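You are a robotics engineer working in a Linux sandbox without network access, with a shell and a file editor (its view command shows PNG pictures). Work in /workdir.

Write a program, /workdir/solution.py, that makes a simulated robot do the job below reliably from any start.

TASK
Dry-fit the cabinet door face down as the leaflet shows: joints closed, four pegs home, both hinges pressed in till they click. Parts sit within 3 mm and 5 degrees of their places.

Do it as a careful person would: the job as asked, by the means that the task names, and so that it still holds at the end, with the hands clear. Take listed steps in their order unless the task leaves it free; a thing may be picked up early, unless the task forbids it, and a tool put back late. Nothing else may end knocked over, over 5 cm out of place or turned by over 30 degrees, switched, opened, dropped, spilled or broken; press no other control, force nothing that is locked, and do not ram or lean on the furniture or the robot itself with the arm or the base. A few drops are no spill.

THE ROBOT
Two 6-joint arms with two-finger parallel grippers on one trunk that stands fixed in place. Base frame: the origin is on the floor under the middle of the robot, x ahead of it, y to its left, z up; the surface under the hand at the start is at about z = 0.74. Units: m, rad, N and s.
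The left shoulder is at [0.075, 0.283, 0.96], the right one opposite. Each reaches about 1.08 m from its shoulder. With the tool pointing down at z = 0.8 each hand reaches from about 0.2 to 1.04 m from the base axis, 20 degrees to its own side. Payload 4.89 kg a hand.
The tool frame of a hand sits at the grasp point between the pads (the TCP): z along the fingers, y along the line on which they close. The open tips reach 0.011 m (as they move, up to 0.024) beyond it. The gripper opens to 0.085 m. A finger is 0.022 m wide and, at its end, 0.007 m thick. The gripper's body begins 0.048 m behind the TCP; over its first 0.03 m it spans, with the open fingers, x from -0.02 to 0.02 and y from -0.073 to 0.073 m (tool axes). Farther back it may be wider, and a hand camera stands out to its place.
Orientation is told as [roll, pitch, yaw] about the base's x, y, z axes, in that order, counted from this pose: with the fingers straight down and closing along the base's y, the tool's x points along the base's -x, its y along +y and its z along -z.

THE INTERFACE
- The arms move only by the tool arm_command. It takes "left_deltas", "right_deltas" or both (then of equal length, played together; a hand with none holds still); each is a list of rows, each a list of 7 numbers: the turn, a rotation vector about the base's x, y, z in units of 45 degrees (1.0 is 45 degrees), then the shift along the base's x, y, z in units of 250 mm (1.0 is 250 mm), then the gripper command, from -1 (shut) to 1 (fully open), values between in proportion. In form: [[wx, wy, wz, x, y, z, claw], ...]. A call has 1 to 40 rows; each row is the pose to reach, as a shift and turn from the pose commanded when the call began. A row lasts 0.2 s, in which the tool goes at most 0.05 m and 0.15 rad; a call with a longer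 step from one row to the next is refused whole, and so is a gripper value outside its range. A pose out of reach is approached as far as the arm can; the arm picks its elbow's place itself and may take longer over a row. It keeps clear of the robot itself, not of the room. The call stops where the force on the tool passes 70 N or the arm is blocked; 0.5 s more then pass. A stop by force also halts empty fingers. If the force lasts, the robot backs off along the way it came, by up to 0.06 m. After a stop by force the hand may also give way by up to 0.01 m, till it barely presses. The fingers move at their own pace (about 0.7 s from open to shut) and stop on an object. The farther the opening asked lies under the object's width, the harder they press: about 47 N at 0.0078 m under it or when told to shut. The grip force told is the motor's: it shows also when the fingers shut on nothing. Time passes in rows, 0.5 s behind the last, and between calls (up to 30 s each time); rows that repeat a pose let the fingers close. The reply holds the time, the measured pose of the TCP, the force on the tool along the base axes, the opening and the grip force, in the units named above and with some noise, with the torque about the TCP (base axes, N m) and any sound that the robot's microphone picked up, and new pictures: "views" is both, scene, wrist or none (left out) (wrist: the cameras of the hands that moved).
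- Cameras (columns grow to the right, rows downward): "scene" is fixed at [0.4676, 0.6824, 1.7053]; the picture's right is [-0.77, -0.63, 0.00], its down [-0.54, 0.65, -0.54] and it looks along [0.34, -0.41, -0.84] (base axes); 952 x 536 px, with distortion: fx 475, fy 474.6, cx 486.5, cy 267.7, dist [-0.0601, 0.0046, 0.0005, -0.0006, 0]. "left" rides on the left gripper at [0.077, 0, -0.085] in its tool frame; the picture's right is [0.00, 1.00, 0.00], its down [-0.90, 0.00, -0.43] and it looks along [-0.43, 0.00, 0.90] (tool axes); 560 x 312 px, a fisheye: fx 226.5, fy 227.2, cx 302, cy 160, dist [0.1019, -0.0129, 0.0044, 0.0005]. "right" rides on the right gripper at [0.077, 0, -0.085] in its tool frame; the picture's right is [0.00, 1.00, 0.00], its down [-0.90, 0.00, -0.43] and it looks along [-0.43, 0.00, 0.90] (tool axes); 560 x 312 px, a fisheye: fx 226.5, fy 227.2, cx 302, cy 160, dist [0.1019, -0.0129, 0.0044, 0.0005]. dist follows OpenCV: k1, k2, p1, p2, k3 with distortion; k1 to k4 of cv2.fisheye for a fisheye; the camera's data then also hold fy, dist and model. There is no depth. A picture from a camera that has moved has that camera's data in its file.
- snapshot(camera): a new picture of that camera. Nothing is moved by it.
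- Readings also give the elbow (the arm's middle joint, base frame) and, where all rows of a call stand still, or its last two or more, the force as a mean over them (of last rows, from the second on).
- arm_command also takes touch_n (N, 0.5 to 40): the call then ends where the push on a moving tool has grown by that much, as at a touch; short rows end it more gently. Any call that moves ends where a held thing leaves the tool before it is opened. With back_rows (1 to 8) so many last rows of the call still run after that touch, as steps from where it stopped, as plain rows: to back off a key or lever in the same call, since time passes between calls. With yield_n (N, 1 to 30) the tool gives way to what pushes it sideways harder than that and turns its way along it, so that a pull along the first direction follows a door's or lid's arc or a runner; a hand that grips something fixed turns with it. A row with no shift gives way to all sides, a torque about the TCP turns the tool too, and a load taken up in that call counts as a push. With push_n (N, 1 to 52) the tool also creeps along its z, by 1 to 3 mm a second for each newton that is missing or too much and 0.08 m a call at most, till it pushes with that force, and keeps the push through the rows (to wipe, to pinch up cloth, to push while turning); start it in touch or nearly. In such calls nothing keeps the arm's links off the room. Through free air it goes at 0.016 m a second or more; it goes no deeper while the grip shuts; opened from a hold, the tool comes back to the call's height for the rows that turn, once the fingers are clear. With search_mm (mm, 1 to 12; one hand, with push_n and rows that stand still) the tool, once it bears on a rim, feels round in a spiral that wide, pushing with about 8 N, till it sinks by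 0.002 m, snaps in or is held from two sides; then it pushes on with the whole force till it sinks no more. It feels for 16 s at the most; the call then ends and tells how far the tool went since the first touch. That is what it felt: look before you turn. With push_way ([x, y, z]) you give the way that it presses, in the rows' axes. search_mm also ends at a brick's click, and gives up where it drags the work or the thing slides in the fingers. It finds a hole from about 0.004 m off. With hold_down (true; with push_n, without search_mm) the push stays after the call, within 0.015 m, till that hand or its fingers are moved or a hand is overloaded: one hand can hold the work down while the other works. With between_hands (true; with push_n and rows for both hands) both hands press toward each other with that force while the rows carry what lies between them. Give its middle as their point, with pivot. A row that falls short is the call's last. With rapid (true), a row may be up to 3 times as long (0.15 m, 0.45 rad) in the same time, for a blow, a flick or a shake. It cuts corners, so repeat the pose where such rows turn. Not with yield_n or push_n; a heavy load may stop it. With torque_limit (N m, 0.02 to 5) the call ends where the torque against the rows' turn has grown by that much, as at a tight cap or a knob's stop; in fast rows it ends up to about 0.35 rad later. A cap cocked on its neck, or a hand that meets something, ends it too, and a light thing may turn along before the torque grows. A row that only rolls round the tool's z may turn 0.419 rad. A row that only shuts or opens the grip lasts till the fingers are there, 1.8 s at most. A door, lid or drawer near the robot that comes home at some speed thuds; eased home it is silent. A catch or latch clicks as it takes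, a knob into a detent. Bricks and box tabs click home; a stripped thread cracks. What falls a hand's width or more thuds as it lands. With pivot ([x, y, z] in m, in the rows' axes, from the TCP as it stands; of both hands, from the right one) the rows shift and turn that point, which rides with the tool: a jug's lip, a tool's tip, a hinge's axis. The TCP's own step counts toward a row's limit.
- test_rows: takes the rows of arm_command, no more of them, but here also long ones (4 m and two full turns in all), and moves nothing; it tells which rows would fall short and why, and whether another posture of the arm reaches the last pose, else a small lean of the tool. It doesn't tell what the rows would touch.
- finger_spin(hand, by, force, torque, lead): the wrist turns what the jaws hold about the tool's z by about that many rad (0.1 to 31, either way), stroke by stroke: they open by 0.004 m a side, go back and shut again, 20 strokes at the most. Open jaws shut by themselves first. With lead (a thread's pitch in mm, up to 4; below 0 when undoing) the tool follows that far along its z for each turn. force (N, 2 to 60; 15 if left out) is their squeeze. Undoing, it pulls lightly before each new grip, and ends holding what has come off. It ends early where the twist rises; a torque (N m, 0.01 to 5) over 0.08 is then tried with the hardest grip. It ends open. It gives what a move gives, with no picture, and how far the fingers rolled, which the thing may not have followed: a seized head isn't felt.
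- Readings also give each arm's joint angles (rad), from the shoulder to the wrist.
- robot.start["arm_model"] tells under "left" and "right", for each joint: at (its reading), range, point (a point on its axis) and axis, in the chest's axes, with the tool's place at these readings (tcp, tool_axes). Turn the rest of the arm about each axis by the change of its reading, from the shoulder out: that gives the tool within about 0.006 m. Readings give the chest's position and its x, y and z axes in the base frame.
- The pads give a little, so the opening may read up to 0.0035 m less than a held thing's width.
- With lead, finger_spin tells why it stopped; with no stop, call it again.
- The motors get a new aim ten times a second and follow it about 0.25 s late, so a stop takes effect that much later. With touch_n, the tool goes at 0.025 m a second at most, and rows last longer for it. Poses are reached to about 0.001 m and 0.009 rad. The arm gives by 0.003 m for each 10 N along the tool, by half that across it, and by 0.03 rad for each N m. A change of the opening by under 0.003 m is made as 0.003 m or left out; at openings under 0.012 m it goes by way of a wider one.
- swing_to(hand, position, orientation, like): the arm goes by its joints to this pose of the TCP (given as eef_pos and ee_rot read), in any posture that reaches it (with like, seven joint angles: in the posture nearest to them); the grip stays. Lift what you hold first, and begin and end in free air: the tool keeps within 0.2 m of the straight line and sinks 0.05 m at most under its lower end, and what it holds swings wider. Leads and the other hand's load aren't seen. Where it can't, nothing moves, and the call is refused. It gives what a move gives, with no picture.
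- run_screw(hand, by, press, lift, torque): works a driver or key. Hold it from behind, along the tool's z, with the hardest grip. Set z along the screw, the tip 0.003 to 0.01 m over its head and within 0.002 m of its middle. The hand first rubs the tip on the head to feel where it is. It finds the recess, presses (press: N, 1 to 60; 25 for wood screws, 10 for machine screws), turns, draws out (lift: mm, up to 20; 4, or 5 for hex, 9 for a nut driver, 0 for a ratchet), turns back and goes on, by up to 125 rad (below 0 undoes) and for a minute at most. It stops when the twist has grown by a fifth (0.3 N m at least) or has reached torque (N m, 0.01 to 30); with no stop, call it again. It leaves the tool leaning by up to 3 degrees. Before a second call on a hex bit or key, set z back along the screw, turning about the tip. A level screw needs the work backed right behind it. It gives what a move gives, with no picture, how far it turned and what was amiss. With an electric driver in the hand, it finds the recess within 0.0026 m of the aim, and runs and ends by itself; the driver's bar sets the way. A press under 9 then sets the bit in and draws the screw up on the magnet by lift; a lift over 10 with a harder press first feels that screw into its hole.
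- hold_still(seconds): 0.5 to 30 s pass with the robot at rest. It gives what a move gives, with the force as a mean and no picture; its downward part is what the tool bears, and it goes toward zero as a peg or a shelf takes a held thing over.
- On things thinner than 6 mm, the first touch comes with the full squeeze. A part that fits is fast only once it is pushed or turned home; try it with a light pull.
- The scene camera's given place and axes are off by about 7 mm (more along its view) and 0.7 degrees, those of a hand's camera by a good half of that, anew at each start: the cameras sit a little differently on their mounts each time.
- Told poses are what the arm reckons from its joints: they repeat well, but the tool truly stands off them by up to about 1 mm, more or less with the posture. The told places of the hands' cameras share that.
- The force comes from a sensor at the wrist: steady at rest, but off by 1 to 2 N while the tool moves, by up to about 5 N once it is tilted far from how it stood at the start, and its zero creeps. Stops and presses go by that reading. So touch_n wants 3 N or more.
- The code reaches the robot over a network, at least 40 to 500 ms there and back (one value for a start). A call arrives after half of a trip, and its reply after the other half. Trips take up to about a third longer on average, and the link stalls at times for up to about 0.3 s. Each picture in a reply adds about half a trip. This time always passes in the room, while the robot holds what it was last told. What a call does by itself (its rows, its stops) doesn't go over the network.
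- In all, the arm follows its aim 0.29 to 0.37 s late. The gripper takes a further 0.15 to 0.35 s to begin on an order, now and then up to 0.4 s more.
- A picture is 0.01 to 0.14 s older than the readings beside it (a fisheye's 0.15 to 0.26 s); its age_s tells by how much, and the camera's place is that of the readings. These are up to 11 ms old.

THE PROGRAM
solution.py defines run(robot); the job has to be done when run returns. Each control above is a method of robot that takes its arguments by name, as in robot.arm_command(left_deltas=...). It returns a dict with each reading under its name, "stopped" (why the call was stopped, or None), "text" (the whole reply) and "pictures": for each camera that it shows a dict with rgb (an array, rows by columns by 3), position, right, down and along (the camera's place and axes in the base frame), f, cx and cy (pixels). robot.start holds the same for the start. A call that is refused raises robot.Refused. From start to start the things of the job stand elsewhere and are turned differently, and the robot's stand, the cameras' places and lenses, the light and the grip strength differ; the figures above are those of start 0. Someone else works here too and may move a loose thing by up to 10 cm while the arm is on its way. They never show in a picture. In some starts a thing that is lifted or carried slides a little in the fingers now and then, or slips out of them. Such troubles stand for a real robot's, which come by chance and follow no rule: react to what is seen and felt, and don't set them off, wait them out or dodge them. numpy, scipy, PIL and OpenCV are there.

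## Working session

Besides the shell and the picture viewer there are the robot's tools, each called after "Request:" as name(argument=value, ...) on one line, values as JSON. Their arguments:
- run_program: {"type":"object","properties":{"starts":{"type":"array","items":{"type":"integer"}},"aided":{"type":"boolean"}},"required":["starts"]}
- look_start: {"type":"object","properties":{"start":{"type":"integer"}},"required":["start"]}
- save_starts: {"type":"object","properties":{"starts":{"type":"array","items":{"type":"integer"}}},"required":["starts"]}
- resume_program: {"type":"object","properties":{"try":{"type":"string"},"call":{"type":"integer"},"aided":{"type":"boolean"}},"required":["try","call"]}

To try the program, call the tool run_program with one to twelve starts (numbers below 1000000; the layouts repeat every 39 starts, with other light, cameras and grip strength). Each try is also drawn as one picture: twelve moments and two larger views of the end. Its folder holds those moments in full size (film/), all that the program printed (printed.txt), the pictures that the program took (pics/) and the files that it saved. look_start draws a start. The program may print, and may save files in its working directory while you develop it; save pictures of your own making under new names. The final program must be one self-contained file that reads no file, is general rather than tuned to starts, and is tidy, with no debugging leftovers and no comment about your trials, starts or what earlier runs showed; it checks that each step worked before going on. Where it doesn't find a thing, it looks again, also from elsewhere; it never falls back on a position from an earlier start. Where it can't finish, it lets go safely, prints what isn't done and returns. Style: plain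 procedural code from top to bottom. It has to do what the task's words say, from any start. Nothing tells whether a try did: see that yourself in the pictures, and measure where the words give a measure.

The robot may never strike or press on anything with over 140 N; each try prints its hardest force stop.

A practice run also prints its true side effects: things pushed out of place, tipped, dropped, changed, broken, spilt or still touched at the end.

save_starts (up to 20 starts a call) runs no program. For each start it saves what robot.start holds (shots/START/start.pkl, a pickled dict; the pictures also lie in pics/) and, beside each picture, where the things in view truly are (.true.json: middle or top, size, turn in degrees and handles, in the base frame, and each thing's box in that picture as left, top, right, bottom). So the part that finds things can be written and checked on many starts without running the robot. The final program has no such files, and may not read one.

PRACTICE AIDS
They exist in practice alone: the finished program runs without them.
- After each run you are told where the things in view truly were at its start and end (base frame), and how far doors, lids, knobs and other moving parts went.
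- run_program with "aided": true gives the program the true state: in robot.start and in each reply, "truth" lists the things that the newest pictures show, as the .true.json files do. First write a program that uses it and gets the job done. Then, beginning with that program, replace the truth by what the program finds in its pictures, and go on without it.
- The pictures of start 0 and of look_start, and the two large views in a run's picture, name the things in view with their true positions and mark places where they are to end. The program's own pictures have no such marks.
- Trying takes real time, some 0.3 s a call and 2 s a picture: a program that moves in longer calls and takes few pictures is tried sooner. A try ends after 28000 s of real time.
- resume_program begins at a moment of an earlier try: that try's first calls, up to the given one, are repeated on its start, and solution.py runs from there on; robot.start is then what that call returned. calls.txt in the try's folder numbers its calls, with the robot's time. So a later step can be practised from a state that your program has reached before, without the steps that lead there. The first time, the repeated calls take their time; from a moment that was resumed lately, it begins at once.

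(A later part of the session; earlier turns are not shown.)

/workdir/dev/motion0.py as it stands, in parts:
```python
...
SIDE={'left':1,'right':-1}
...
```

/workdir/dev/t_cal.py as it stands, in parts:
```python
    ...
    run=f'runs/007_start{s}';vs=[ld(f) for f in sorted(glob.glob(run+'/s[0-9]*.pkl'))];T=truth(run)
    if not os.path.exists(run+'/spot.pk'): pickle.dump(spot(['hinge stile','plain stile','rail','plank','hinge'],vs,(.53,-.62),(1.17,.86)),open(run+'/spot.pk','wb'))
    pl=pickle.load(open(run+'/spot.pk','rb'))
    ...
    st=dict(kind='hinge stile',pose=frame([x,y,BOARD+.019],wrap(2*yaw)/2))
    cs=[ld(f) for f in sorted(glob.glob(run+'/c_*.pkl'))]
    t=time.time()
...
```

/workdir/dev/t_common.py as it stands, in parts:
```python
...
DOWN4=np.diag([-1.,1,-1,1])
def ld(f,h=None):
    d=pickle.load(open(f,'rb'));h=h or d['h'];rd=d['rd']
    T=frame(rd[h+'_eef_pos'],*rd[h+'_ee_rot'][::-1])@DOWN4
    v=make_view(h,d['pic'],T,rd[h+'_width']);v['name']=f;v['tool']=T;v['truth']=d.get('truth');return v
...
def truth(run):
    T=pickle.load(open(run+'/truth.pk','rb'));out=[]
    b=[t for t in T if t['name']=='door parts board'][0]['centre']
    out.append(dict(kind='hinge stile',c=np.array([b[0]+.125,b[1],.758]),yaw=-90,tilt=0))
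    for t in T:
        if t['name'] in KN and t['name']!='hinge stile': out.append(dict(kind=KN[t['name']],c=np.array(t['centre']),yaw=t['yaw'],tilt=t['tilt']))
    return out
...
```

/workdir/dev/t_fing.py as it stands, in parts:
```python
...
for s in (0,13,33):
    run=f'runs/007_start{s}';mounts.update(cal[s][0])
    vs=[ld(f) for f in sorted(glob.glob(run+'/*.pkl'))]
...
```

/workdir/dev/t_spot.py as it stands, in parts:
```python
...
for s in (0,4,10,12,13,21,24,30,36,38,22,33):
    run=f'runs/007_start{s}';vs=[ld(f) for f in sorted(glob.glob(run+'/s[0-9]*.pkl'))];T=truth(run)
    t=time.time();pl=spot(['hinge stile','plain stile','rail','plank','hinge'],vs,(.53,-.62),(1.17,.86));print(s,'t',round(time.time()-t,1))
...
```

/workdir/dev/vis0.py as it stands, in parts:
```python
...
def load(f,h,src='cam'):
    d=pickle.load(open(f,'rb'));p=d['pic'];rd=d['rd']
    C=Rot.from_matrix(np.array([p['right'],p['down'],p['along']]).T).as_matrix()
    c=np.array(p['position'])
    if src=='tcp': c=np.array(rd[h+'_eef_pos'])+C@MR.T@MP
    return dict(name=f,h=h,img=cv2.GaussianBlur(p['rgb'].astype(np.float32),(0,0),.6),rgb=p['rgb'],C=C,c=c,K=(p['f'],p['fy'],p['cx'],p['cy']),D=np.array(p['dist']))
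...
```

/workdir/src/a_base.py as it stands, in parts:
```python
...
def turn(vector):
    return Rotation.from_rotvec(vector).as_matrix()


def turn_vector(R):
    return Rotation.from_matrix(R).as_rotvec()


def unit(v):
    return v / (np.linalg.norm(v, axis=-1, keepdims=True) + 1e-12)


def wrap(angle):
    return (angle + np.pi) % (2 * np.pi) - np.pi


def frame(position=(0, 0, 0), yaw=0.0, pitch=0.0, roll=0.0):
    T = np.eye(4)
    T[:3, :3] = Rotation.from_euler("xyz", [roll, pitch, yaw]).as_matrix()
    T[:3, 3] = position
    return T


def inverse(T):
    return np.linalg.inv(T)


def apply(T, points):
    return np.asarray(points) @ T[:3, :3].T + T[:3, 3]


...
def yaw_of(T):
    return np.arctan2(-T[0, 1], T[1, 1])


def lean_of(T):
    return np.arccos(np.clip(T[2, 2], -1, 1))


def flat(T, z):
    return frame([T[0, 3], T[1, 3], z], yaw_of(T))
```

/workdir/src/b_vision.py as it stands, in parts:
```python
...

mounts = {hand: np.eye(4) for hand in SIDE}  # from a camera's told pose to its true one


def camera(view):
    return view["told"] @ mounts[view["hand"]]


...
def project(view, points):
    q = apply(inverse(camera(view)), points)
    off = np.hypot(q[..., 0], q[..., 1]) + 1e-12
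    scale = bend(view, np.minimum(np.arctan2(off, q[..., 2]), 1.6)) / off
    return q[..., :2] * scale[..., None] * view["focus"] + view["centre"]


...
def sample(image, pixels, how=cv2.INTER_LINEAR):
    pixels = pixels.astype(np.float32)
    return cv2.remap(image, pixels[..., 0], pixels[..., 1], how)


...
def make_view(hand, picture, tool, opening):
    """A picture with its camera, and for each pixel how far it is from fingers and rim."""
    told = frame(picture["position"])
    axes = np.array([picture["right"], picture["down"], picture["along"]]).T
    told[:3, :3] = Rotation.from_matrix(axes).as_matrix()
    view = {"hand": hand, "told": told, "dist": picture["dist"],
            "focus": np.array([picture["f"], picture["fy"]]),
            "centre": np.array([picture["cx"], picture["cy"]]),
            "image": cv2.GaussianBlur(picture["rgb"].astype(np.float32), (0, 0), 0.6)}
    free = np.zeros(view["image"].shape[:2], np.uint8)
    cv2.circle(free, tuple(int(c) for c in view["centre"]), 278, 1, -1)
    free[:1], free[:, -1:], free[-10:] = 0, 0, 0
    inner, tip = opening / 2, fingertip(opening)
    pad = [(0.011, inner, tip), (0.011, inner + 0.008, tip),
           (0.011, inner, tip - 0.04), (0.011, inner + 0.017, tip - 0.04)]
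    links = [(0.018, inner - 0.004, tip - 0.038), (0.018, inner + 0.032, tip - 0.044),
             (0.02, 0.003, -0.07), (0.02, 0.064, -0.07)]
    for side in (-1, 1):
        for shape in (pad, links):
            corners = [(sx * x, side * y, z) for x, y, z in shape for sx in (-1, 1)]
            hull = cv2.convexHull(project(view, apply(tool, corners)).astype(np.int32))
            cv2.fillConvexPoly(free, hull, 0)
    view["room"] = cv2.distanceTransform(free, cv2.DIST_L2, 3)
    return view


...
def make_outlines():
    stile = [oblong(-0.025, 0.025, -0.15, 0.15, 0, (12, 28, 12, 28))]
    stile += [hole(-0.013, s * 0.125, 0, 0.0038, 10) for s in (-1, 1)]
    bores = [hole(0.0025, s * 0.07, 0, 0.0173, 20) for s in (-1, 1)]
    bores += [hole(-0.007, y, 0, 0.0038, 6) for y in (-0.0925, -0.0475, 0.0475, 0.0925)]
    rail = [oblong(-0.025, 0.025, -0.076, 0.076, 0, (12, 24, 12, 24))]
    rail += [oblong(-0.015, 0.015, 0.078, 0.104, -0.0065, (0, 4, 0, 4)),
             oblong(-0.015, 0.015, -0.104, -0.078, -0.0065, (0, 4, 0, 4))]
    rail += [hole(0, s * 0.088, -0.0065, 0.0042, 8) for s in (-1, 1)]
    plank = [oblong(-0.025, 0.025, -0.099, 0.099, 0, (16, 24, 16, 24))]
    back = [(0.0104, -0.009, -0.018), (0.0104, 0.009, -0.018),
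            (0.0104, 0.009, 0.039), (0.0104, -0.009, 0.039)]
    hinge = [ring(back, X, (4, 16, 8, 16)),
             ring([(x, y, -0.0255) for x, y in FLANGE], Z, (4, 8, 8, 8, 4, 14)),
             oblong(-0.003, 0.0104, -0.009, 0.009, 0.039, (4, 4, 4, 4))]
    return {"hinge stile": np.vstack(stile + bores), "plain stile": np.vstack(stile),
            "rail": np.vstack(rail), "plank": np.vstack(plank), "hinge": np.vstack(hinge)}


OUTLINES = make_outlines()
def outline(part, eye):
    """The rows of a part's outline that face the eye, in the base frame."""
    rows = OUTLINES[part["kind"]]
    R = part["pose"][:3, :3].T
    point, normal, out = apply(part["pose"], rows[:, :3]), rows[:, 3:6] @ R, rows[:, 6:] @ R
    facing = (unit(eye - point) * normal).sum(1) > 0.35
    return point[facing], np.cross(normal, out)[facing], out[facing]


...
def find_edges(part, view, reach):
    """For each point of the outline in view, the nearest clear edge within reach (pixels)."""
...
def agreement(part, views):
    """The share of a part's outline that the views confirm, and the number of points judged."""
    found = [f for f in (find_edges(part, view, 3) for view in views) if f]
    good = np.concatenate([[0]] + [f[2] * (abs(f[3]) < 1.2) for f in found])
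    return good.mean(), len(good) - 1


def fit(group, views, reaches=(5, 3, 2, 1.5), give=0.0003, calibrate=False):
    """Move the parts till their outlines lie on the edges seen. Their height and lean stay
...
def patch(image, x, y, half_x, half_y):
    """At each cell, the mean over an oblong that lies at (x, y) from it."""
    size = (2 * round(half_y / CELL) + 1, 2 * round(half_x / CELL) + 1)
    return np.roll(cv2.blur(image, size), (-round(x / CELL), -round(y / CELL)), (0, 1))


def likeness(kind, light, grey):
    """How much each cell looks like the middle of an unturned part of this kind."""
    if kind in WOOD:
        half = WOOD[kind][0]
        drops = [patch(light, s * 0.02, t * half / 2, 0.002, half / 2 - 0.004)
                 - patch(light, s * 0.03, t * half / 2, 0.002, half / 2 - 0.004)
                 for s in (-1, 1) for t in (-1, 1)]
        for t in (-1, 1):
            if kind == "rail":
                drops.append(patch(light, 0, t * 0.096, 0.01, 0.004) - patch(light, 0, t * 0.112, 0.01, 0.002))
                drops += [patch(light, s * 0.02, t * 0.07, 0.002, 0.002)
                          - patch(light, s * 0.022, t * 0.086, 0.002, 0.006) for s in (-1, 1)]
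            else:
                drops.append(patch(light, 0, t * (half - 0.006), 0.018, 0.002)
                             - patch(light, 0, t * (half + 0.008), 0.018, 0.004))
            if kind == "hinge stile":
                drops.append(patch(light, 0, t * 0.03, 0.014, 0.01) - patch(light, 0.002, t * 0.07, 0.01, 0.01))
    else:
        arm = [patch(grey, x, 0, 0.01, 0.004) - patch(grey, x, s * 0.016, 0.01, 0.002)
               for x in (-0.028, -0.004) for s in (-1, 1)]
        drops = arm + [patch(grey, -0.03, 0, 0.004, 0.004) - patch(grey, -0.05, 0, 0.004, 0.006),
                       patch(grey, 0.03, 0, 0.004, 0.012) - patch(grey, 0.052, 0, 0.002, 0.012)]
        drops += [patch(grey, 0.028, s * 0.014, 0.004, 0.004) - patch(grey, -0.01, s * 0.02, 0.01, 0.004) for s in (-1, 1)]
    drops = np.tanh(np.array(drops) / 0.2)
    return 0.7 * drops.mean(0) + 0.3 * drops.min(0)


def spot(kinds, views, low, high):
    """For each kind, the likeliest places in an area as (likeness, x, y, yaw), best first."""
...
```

View /tmp/a.png

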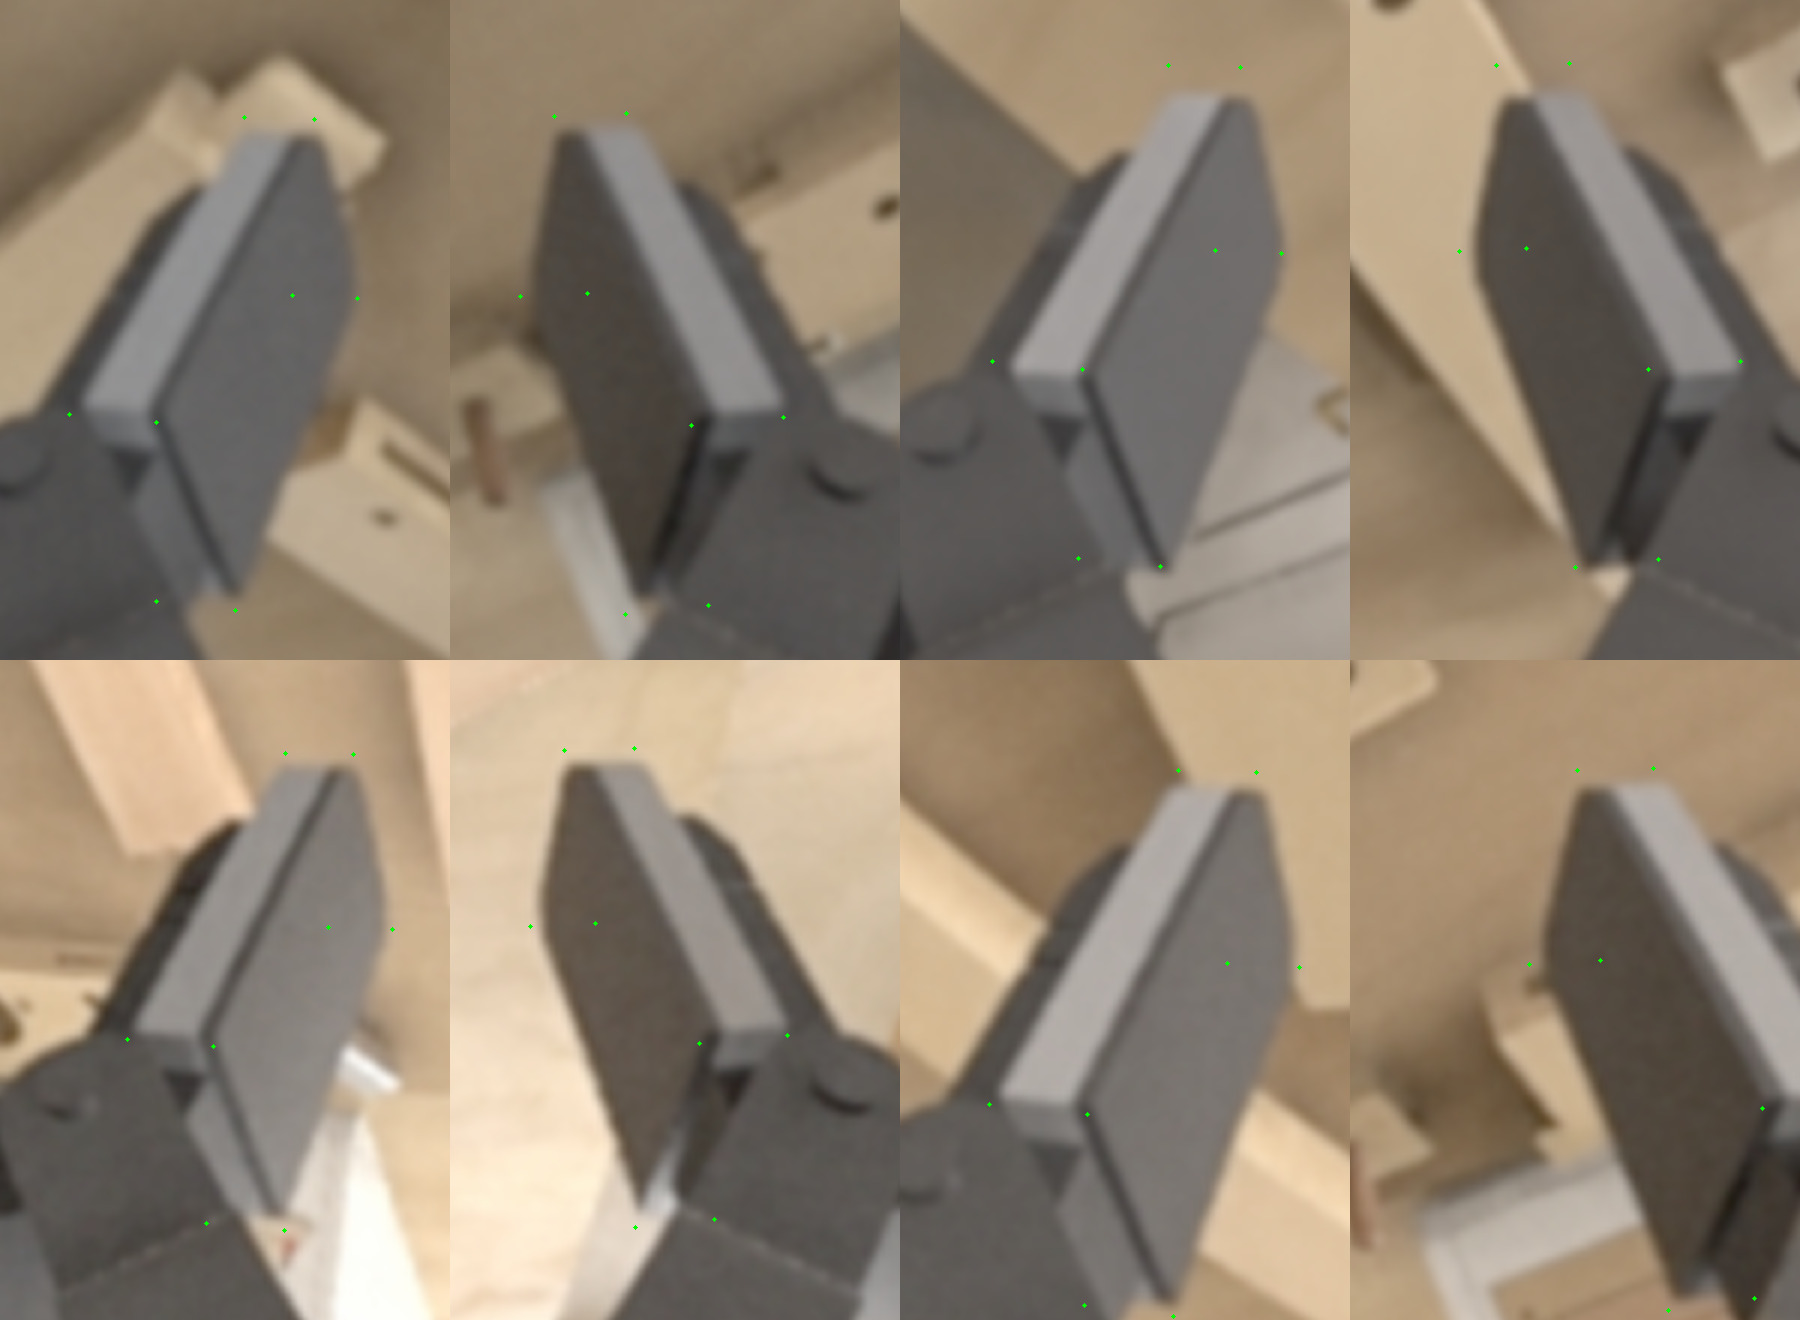

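```bash
cd /workdir; cat > dev/t_x.py <<'EOF'
exec(open('/workdir/dev/t_common.py').read())
for h in SIDE:
    A=[]
    for s in range(39):
        d=pickle.load(open(f'shots/{s}/start.pkl','rb'))
        T=frame(d[h+'_eef_pos'],*d[h+'_ee_rot'][::-1])@DOWN4
        v=make_view(h,d['pictures'][h],T,.085);m=inverse(T)@v['told']
        A.append(np.r_[m[:3,3]*1e3,turn_vector(m[:3,:3])*1e3])
    A=np.array(A);print(A.mean(0),A.std(0));print((A-A.mean(0))[:6].round(2))
print(d['pictures']['left'].keys(),d['pictures']['left']['right'],d['pictures']['left']['position'])
vs=[ld(f) for f in sorted(glob.glob('runs/007_start0/s0*.pkl'))]
for v in vs[:6]: print(v['tool'][:3,3],turn_vector(v['tool'][:3,:3]@DOWN4[:3,:3])*1e3, (v['told']@inverse(frame([.0768,0,-.0848])@np.block([[turn([-.3486,-.3492,1.5428]),np.zeros((3,1))],[np.zeros((1,3)),1]])))[:3,3])
EOF
python3 dev/t_x.py; sed -n 1,8p runs/007_start0/calls.txt | cut -c1-300; cat runs/007_start0/pics/*.json | head -c 600
```

```text
[  76.8055    0.0356  -85.2158 -348.9097 -348.8442 1542.6381] [0.4127 0.4447 0.2208 1.2195 1.2376 1.1297]
[[ 0.42  0.46 -0.04 -0.11 -1.49  0.98]
 [ 0.79  0.01  0.02 -1.69 -0.57 -1.42]
 [-0.41 -0.39  0.02  0.59 -0.65 -0.88]
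 [ 0.06 -0.64  0.27 -2.48  1.92 -0.67]
 [-0.21  0.52  0.22  2.36 -0.26  0.08]
 [-0.31 -0.69 -0.08 -0.2  -0.62  0.36]]
[  76.8433   -0.0251  -84.5915 -348.8842 -348.8508 1542.4723] [0.4452 0.4267 0.1687 1.0996 1.2417 1.1061]
[[-0.74  0.07  0.09 -0.78 -1.57  0.14]
 [-0.31  0.49 -0.16 -1.42  0.59  0.29]
 [ 0.46  0.13 -0.21  0.96 -0.53  1.41]
 [ 0.36  0.03  0.09 -1.85  2.24 -0.52]
 [ 0.03 -0.37  0.05  1.4   0.01  0.1 ]
 [ 0.66 -0.2  -0.11  0.13  0.54  1.04]]
dict_keys(['position', 'right', 'down', 'along', 'f', 'cx', 'cy', 'fy', 'dist', 'model', 'age_s', 'rgb']) [-0.0009  1.      0.0003] [0.4459 0.2026 1.0926]
[0.66   0.1998 1.0198] [ 0.  0. -2.] [0.6595 0.2002 1.0203]
[0.6597 0.4309 1.0201] [0. 0. 0.] [0.6596 0.4308 1.0206]
[0.6605 0.6596 1.0198] [0. 0. 0.] [0.66   0.6596 1.0207]
[0.8597 0.6595 1.0202] [   0. -175.    0.] [0.8594 0.6596 1.0207]
[0.8602 0.43   1.02  ] [   0. -176.    0.] [0.86   0.4306 1.0205]
[0.8599 0.2001 1.0199] [   0. -175.    0.] [0.8596 0.2004 1.0205]
1 1.8 s arm_command
2 3.8 s arm_command
3 3.9 s snapshot
4 6.4 s arm_command
5 6.5 s snapshot
6 9.0 s arm_command
7 9.2 s snapshot
8 11.5 s arm_command
{"position": [0.5015, 0.3425, 1.1192], "right": [0.0014, 1.0, -0.0005], "down": [0.9014, -0.001, 0.433], "along": [0.433, -0.0011, -0.9014], "f": 226.5, "cx": 302.0, "cy": 160.0, "fy": 227.2, "dist": [0.1019, -0.0129, 0.0044, 0.0005], "model": "fisheye", "age_s": 0.223}{"position": [0.5483, -0.2937, 1.1554], "right": [0.0024, 1.0, -0.0004], "down": [0.9021, -0.002, 0.4317], "along": [0.4317, -0.0014, -0.9021], "f": 226.5, "cx": 302.0, "cy": 160.0, "fy": 227.2, "dist": [0.1019, -0.0129, 0.0044, 0.0005], "model": "fisheye", "age_s": 0.196}{"position": [0.4676, 0.6824, 1.7053], "right": [-0.7728,
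```

```bash
cd /workdir; python3 - <<'EOF'
s=open('src/b_vision.py').read()
s=s.replace('''mounts = {hand: np.eye(4) for hand in SIDE}  # from a camera's told pose to its true one
''','''mounts = {}  # for each hand, its camera's true pose as seen from the TCP in the camera's told axes
''')
s=s.replace('''    told = frame(picture["position"])
    axes = np.array([picture["right"], picture["down"], picture["along"]]).T
    told[:3, :3] = Rotation.from_matrix(axes).as_matrix()
    view = {"hand": hand, "told": told, "dist": picture["dist"],''','''    told = tool.copy()
    axes = np.array([picture["right"], picture["down"], picture["along"]]).T
    told[:3, :3] = Rotation.from_matrix(axes).as_matrix()
    mounts.setdefault(hand, frame(apply(inverse(told), picture["position"])))
    view = {"hand": hand, "told": told, "tool": tool, "dist": picture["dist"],''')
s=s.replace('''    else:
        arm = [patch''','''    elif kind == "standing hinge":
        drops = [patch(grey, -0.011, s * 0.02, 0.004, 0.004) - patch(grey, x, s * y, 0.002, 0.004)
                 for s in (-1, 1) for x, y in ((-0.026, 0.02), (-0.011, 0.04), (0.016, 0.03))]
        drops.append(patch(grey, 0.006, 0, 0.008, 0.012) - patch(grey, -0.026, 0, 0.002, 0.02))
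    else:
        arm = [patch''')
s+='''

def guesses(shape, x, y, yaw):
    """Poses that a part spotted at this place may have."""
    if shape in WOOD:
        top = BOARD + WOOD[shape][2]
        leans = [(0, 0), (12, 0), (-12, 0), (0, 4), (0, -4)]
        flips = (0, np.pi) if "stile" in shape else (0,)
        return [frame([x, y, top], yaw + flip, a * DEG, b * DEG) for a, b in leans for flip in flips]
    if shape == "standing hinge":
        return [frame([x, y, BOARD + 0.039], yaw + a * DEG) for a in (0, -20, 20, 180)]
    return [frame([x, y, BOARD + z], yaw, -a * DEG) for z, a in ((0.012, 104), (0.007, 96), (0.008, 112))]


def nearest_views(views, point, count):
    usable = [v for v in views if sample(v["room"], project(v, point[None])[None])[0, 0] > 15]
    return sorted(usable, key=lambda v: np.linalg.norm(camera(v)[:3, 3] - point))[:count]


def settle(part, views):
    """Take a wooden part or a standing one as lying level on the board if it nearly does."""
    T = part["pose"]
    z = BOARD + (WOOD[part["kind"]][2] if part["kind"] in WOOD else 0.039)
    if lean_of(T) < 2.5 * DEG and abs(T[2, 3] - z) < 0.003:
        part["pose"] = flat(T, z)
        fit([part], views, (2, 1.5), give=1e-5)


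def recognise(shape, place, views):
    """The best fit of a part to a spotted place, with its agreement."""
    best = {"kind": shape.replace("standing ", ""), "score": 0}
    for pose in guesses(shape, *place):
        part = {"kind": best["kind"], "pose": pose}
        near = nearest_views(views, pose[:3, 3], 4)
        fit([part], near, (5, 3), give=0.001)
        fit([part], near, (3, 2, 1.5), give=0.01)
        part["score"] = agreement(part, near)[0]
        if part["score"] > best["score"]:
            best = part
    return best
'''
open('src/b_vision.py','w').write(s)
EOF
cat > dev/t_id.py <<'EOF'
exec(open('/workdir/dev/t_common.py').read())
out={}
for s in (0,4,10,12,13,21,24,30,36,38,22,33):
    mounts.clear()
    run=f'runs/007_start{s}';vs=[ld(f) for f in sorted(glob.glob(run+'/s[0-9]*.pkl'))];T=truth(run)
    pl=pickle.load(open(run+'/spot.pk','rb'))
    _,x,y,yaw=pl['hinge stile'][0]
    cs=[ld(f) for f in sorted(glob.glob(run+'/c_*.pkl'))]
    for h in SIDE:
        st=dict(kind='hinge stile',pose=frame([x,y,BOARD+.019],wrap(2*yaw)/2))
        fit([st],[v for v in vs+cs if v['hand']==h],(12,8,8,5,5,3,2,1.5),give=1e-5,calibrate=True)
    pl=spot(['hinge stile','plain stile','rail','plank','hinge','standing hinge'],vs,(.53,-.62),(1.17,.86))
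    print(s);t0=time.time();found=[]
    for k,L in pl.items():
        o=[];kk=k.replace('standing ','')
        for sc,x,y,yaw in L[:COUNT[kk]+(4 if k=='plank' else 2)]:
            p=recognise(k,(x,y,yaw),vs)
            if 'pose' not in p: continue
            c=p['pose'][:3,3]
            if kk in WOOD: c=apply(p['pose'],[0,0,-WOOD[kk][2]/2])
            tt=min([t for t in T if t['kind']==kk],key=lambda t:np.hypot(*(t['c'][:2]-c[:2])));d=np.linalg.norm(tt['c']-c)
            da=(yaw_of(p['pose'])/DEG-tt['yaw']-{'rail':0}.get(k,90));da=(da+90)%180-90 if kk in('rail','plank') else (da+180)%360-180
            o.append(f"{sc:.2f}/{p['score']:.2f}"+(f"*({d*1e3:.0f},{da:.0f},{lean_of(p['pose'])/DEG-tt['tilt']:.0f})" if d<.02 else ''))
            if d<.005: found.append(p)
        print('   ',k,*o)
    out[s]=(dict(mounts),found)
pickle.dump(out,open('/tmp/id.pk','wb'))
EOF
python3 dev/t_id.py
```

```text
0
    hinge stile 0.86/0.94*(1,-0,1) 0.56/0.34 0.55/0.58
    plain stile 0.90/0.96*(1,0,0) 0.84/0.92 0.71/0.48
    rail 0.99/0.89*(1,0,0) 0.97/0.88*(0,-1,1) 0.63/0.49 0.56/0.54
    plank 0.93/0.91*(2,-0,1) 0.93/0.62 0.93/0.64 0.90/0.99*(2,0,1) 0.89/0.96*(2,-0,1) 0.87/0.69 0.84/0.82
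    hinge 0.94/0.96*(2,1,2) 0.90/0.68*(2,1,-0) 0.72/0.32 0.58/0.30
    standing hinge 0.90/0.33 0.82/0.41 0.75/0.31 0.70/0.32
4
    hinge stile 0.83/0.93*(1,0,1) 0.56/0.41*(18,180,10) 0.54/0.35
    plain stile 0.99/0.93*(1,-0,2) 0.81/0.56 0.81/0.88
    rail 1.00/0.96*(0,0,1) 0.99/0.87*(0,0,1) 0.60/0.48 0.58/0.50
    plank 0.99/0.97*(1,-0,1) 0.94/0.96*(1,-0,0) 0.91/0.73 0.91/0.95*(1,-0,0) 0.89/0.69 0.85/0.59 0.85/0.76
    hinge 0.96/0.71*(2,0,1) 0.95/0.99*(1,-0,1) 0.77/0.32 0.66/0.37
    standing hinge 0.91/0.28 0.89/0.29 0.76/0.35 0.71/0.33
10
    hinge stile 0.86/0.97*(1,-0,0) 0.64/0.44 0.58/0.44
    plain stile 0.96/0.79*(1,0,0) 0.84/0.95 0.82/0.62
    rail 0.99/0.93*(1,-0,0) 0.98/0.97*(1,-0,4) 0.65/0.55 0.60/0.52
    plank 0.98/0.92*(1,-0,0) 0.97/1.00*(2,0,1) 0.96/0.98*(2,-0,1) 0.89/0.68 0.88/0.83 0.84/0.71 0.83/0.66
    hinge 0.96/0.94*(1,3,2) 0.76/0.29 0.76/0.27 0.75/0.30
    standing hinge 0.98/0.80*(2,-2,2) 0.93/0.35 0.73/0.26 0.72/0.32
12
    hinge stile 0.85/0.92*(0,-0,0) 0.53/0.58 0.53/0.33
    plain stile 0.93/0.97*(1,0,1) 0.85/0.54 0.83/0.89
    rail 0.98/0.85*(1,-0,1) 0.98/0.84*(1,1,1) 0.98/0.84*(1,1,1) 0.60/0.49
    plank 0.94/0.92*(1,-0,1) 0.91/0.65 0.89/0.93*(1,-0,1) 0.86/0.81 0.84/0.61 0.82/0.76 0.81/0.59
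    hinge 0.97/0.97*(2,-1,2) 0.94/0.95*(1,-0,1) 0.75/0.51 0.72/0.26
    standing hinge 0.93/0.27 0.90/0.30 0.73/0.32 0.68/0.30
13
    hinge stile 0.85/0.94*(1,0,0) 0.52/0.23 0.48/0.53
    plain stile 0.98/0.90*(2,0,2) 0.83/0.90 0.68/0.43
    rail 0.98/0.93*(1,-0,5) 0.98/0.89*(0,-0,0) 0.62/0.49 0.56/0.51
    plank 0.95/0.97*(0,-0,0) 0.95/0.99*(1,-0,1) 0.91/0.75 0.88/0.69 0.86/0.73 0.84/0.96*(1,-0,0) 0.81/0.75
    hinge 0.95/0.79*(1,-1,3) 0.92/0.98*(1,-0,1) 0.77/0.28 0.77/0.23
    standing hinge 0.92/0.36 0.90/0.35 0.90/0.37 0.67/0.23
21
    hinge stile 0.93/0.97*(1,0,1) 0.62/0.46*(18,-180,12) 0.54/0.47
    plain stile 0.98/0.85*(1,-0,-0) 0.92/0.95 0.90/0.67
    rail 0.99/0.91*(1,-0,2) 0.99/0.98*(1,0,1) 0.69/0.51 0.65/0.54
    plank 0.99/0.98*(1,0,0) 0.94/0.99*(1,0,0) 0.94/0.81 0.92/0.85 0.89/0.66 0.86/0.75 0.86/0.98*(1,0,-0)
    hinge 0.95/0.97*(2,-0,1) 0.92/0.67*(3,-3,6) 0.84/0.36 0.78/0.38
    standing hinge 0.89/0.35 0.79/0.39 0.79/0.44 0.79/0.43
24
    hinge stile 0.87/0.94*(1,0,0) 0.69/0.45 0.56/0.60
    plain stile 0.96/0.96*(0,1,1) 0.85/0.91 0.83/0.61
    rail 0.98/0.97*(1,0,0) 0.97/0.92*(0,-0,1) 0.97/0.92*(0,-0,1) 0.59/0.49
    plank 0.97/0.99*(1,-0,1) 0.96/0.98*(1,-0,1) 0.94/0.98*(1,-0,1) 0.90/0.69 0.90/0.77 0.85/0.71 0.84/0.74
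    hinge 0.95/0.92*(2,1,-0) 0.95/0.92*(2,1,-0) 0.89/0.92*(2,0,-1) 0.67/0.32
    standing hinge 0.93/0.44 0.93/0.44 0.87/0.38 0.71/0.36
30
    hinge stile 0.87/0.96*(2,-0,0) 0.62/0.41 0.60/0.40
    plain stile 0.95/0.90*(2,-0,-2) 0.86/0.95 0.84/0.58
    rail 0.99/0.90*(2,-1,0) 0.99/0.93*(2,-0,0) 0.65/0.56 0.61/0.54
    plank 0.99/0.98*(1,-0,0) 0.99/1.00*(1,-0,1) 0.98/0.99*(1,-1,0) 0.98/0.99*(1,-1,0) 0.91/0.81 0.90/0.75 0.84/0.62
    hinge 0.94/0.96*(1,-2,2) 0.93/0.96*(2,-3,3) 0.74/0.37 0.64/0.41
    standing hinge 0.92/0.43 0.92/0.26 0.69/0.37 0.64/0.34
36
    hinge stile 0.86/0.94*(1,0,0) 0.51/0.35 0.50/0.39
    plain stile 0.99/0.95*(2,-0,1) 0.87/0.56 0.84/0.91
    rail 0.99/0.91*(2,-0,0) 0.98/0.94*(1,0,1) 0.64/0.51 0.63/0.51
    plank 0.96/0.99*(0,-0,1) 0.94/1.00*(1,-0,0) 0.91/0.92*(1,-0,1) 0.89/0.66 0.88/0.76 0.87/0.74 0.84/0.76
    hinge 0.95/0.82*(2,-0,4) 0.92/0.73*(3,0,3) 0.80/0.30 0.68/0.29
    standing hinge 0.92/0.30 0.91/0.30 0.91/0.28 0.79/0.36
38
    hinge stile 0.84/0.95*(1,0,0) 0.55/0.34 0.53/0.40
    plain stile 0.99/0.94*(0,0,0) 0.88/0.59 0.82/0.92
    rail 0.99/0.89*(1,-0,0) 0.99/0.84*(1,0,2) 0.61/0.51 0.59/0.51
    plank 0.97/0.96*(1,0,1) 0.95/0.59 0.95/0.59 0.95/0.95*(1,-0,1) 0.92/0.69 0.90/0.68 0.86/0.94*(1,0,0)
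    hinge 0.92/0.99*(0,1,3) 0.79/0.97*(2,0,1) 0.75/0.44 0.69/0.28
    standing hinge 0.89/0.35 0.86/0.27 0.70/0.31 0.65/0.32
22
    hinge stile 0.85/0.97*(2,-0,1) 0.55/0.42*(18,180,10) 0.52/0.60
    plain stile 0.88/0.99*(1,0,0) 0.84/0.95 0.74/0.46
    rail 0.99/0.88*(1,0,0) 0.98/0.98*(1,0,2) 0.66/0.51 0.65/0.50
    plank 0.97/0.73 0.95/1.00*(2,-0,1) 0.94/0.97*(2,0,1) 0.89/0.72 0.86/0.80 0.85/0.75 0.83/0.81
    hinge 0.96/0.76*(2,2,2) 0.86/0.77*(2,-1,2) 0.81/0.62 0.75/0.32
    standing hinge 0.92/0.36 0.92/0.26 0.72/0.37 0.67/0.34
33
    hinge stile 0.88/0.94*(1,0,0) 0.53/0.28 0.52/0.37
    plain stile 0.93/0.81*(1,1,1) 0.86/0.91 0.76/0.54
    rail 0.99/0.91*(1,-0,0) 0.99/0.96*(1,-0,2) 0.59/0.51 0.59/0.53
    plank 0.98/0.94*(1,-1,1) 0.91/0.96*(1,-0,1) 0.91/0.92*(1,-0,1) 0.90/0.71 0.88/0.75 0.85/0.76 0.85/0.69
    hinge 0.97/0.80*(2,-1,-0) 0.94/0.69*(4,1,10) 0.78/0.43 0.73/0.30
    standing hinge 0.93/0.43 0.84/0.44 0.80/0.38 0.74/0.38
```

```bash
cd /workdir; cat > dev/t_pad.py <<'EOF'
exec(open('/workdir/dev/t_common.py').read())
idn=pickle.load(open('/tmp/id.pk','rb'));out={};RES=[]
def padrows(w,t,xn=.011,xf=-.011):
    rows=[]
    for s in(-1,1):
        for a,b,o in(((xn,s*w/2+s*.001,t),(xn,s*w/2+s*.007,t),-Z),((xn,s*w/2,t),(xf,s*w/2,t),-Z),((xf,s*w/2,t),(xf,s*w/2,t-.0375),X)):
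            a,b=np.array(a),np.array(b);d=unit(b-a);n=np.cross(o,d)
            if n@(np.array([.077,0,-.085])-a)<0:n=-n
            k=(np.arange(6)[:,None]+1)/7;rows.append(np.hstack([a+k*(b-a),np.tile(np.r_[n,o],(6,1))]))
    return np.vstack(rows)
for s,(m,found) in idn.items():
    mounts.update(m);run=f'runs/007_start{s}';allv=[ld(f) for f in sorted(glob.glob(run+'/*.pkl'))]
    for h in SIDE:
        vs=[v for v in allv if v['hand']==h]
        G=[]
        for p in found:
            if p['kind'] in WOOD and lean_of(p['pose'])<2.5*DEG and all(np.linalg.norm(p['pose'][:3,3]-q['pose'][:3,3])>.01 for q in G) and min(np.linalg.norm(camera(v)[:3,3]-p['pose'][:3,3]) for v in vs)<.33:
                G.append(dict(kind=p['kind'],pose=flat(p['pose'],BOARD+WOOD[p['kind']][2])))
        m0=mounts[h].copy();fit(G,vs,(3,2,1.5,1.5),give=1e-5,calibrate=True);d=inverse(m0)@mounts[h]
        OUTLINES['pads']=padrows(.0853,.009)
        O=[]
        for v in vs:
            v2=dict(v,room=v['room']*0+99);p=dict(kind='pads',pose=v['tool'])
            pt,al,ou=outline(p,camera(v)[:3,3])
            f=find_edges(p,v2,5);O.append(f[3])
        O=np.median(O,axis=0);RES.append(O)
        print(s,h,len(G),(d[:3,3]*1e3).round(1),(turn_vector(d[:3,:3])/DEG).round(2),len(O),np.median(O.reshape(-1,6),axis=1).round(2) if len(O)%6==0 else O.round(1))
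    out[s]=(dict(mounts),found)
pickle.dump(out,open('/tmp/id2.pk','wb'))
EOF
sed -i 's/facing = (unit(eye - point) \* normal).sum(1) > 0.35/facing = (unit(eye - point) * normal).sum(1) > 0.25/' src/b_vision.py; python3 dev/t_pad.py
```

```text
0 left 6 [-0.   0.4 -0.2] [ 0.05 -0.    0.03] 36 [ 2.01 -1.88 -0.6   2.15 -0.78  0.48]
0 right 5 [-0.1  0.2 -0.1] [0.04 0.01 0.  ] 36 [ 2.71 -1.52 -0.8   2.75 -0.34  0.63]
4 left 6 [ 0.1 -0.2  0.2] [-0.02 -0.06  0.03] 36 [ 1.73 -1.51  0.17  2.14 -1.25  0.12]
4 right 5 [-0.1 -0.4  0.3] [-0.03  0.02 -0.02] 36 [ 3.26 -0.84 -0.33  3.32 -0.25  0.66]
10 left 5 [-0.1  0.4 -0.2] [0.06 0.01 0.01] 36 [ 1.42 -1.7  -0.19  1.69 -1.48  0.09]
10 right 4 [ 0.1  0.3 -0.1] [ 0.05 -0.02  0.01] 36 [ 1.79 -1.43  0.02  1.62 -1.33  0.23]
12 left 5 [-0.   0.1  0. ] [ 0.03 -0.03 -0.01] 36 [ 1.7  -2.09 -0.59  1.58 -0.44  1.14]
12 right 4 [ 0.2  0.3 -0.4] [ 0.01 -0.02 -0.02] 36 [ 1.14 -2.53 -0.72  1.27 -0.99  0.88]
13 left 4 [-0.1  0.4 -0.1] [ 0.08  0.01 -0.03] 36 [ 1.59 -1.7  -0.44  1.55 -0.7   0.76]
13 right 4 [ 0.1 -0.1 -0.1] [-0.   -0.02 -0.01] 36 [ 2.13 -1.9  -0.64  1.93 -0.82  0.89]
21 left 5 [ 0.3 -0.1  0. ] [-0.01 -0.05  0.  ] 36 [ 2.48 -1.96 -0.87  2.53 -0.36  0.98]
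21 right 4 [ 0.   0.4 -0.2] [ 0.06 -0.02  0.01] 36 [ 1.62 -1.96 -0.33  1.76 -1.38  0.24]
24 left 6 [-0.1  0.2  0.2] [ 0.06 -0.03  0.  ] 36 [ 1.43 -1.51  0.55  1.34 -1.89 -0.1 ]
24 right 4 [-0.   0.5 -0.2] [0.1  0.02 0.02] 36 [ 0.54 -1.8   0.59  0.9  -2.13  0.24]
30 left 6 [0.1 0.1 0.1] [ 0.04 -0.02  0.01] 36 [ 2.37 -1.53 -0.34  2.36 -0.68  0.69]
30 right 4 [ 0.1 -0.2  0.2] [-0.05 -0.03 -0.02] 36 [ 0.75 -3.71 -2.01  0.01  0.    2.98]
36 left 5 [0.1 0.1 0.1] [ 0.06 -0.04 -0.01] 36 [ 0.84 -2.08 -0.3   1.25 -1.48  0.79]
36 right 5 [0.1 0.4 0. ] [ 0.09 -0.01  0.01] 36 [ 1.48 -1.9  -0.39  1.03 -1.46  0.49]
38 left 6 [0.2 0.3 0.1] [ 0.06 -0.04 -0.02] 36 [ 2.35 -1.37 -0.45  2.41 -0.56  0.72]
38 right 5 [ 0.1  0.5 -0.3] [ 0.08 -0.05  0.03] 36 [ 2.44 -1.18 -0.1   2.64 -0.9   0.4 ]
22 left 5 [ 0.1  0.7 -0. ] [ 0.12 -0.03 -0.01] 36 [ 0.98 -2.15  0.41  1.05 -2.34  0.06]
22 right 5 [ 0.   0.2 -0.1] [ 0.02  0.01 -0.05] 36 [ 1.75 -1.91 -0.54  1.72 -1.32  0.53]
33 left 6 [ 0.1  0.6 -0.1] [ 0.11 -0.03 -0.01] 36 [ 1.61 -1.95 -0.02  1.59 -1.49  0.53]
33 right 5 [ 0.   0.2 -0.3] [ 0.01 -0.01 -0.01] 36 [ 1.9  -1.72 -0.26  1.81 -1.44  0.22]
```

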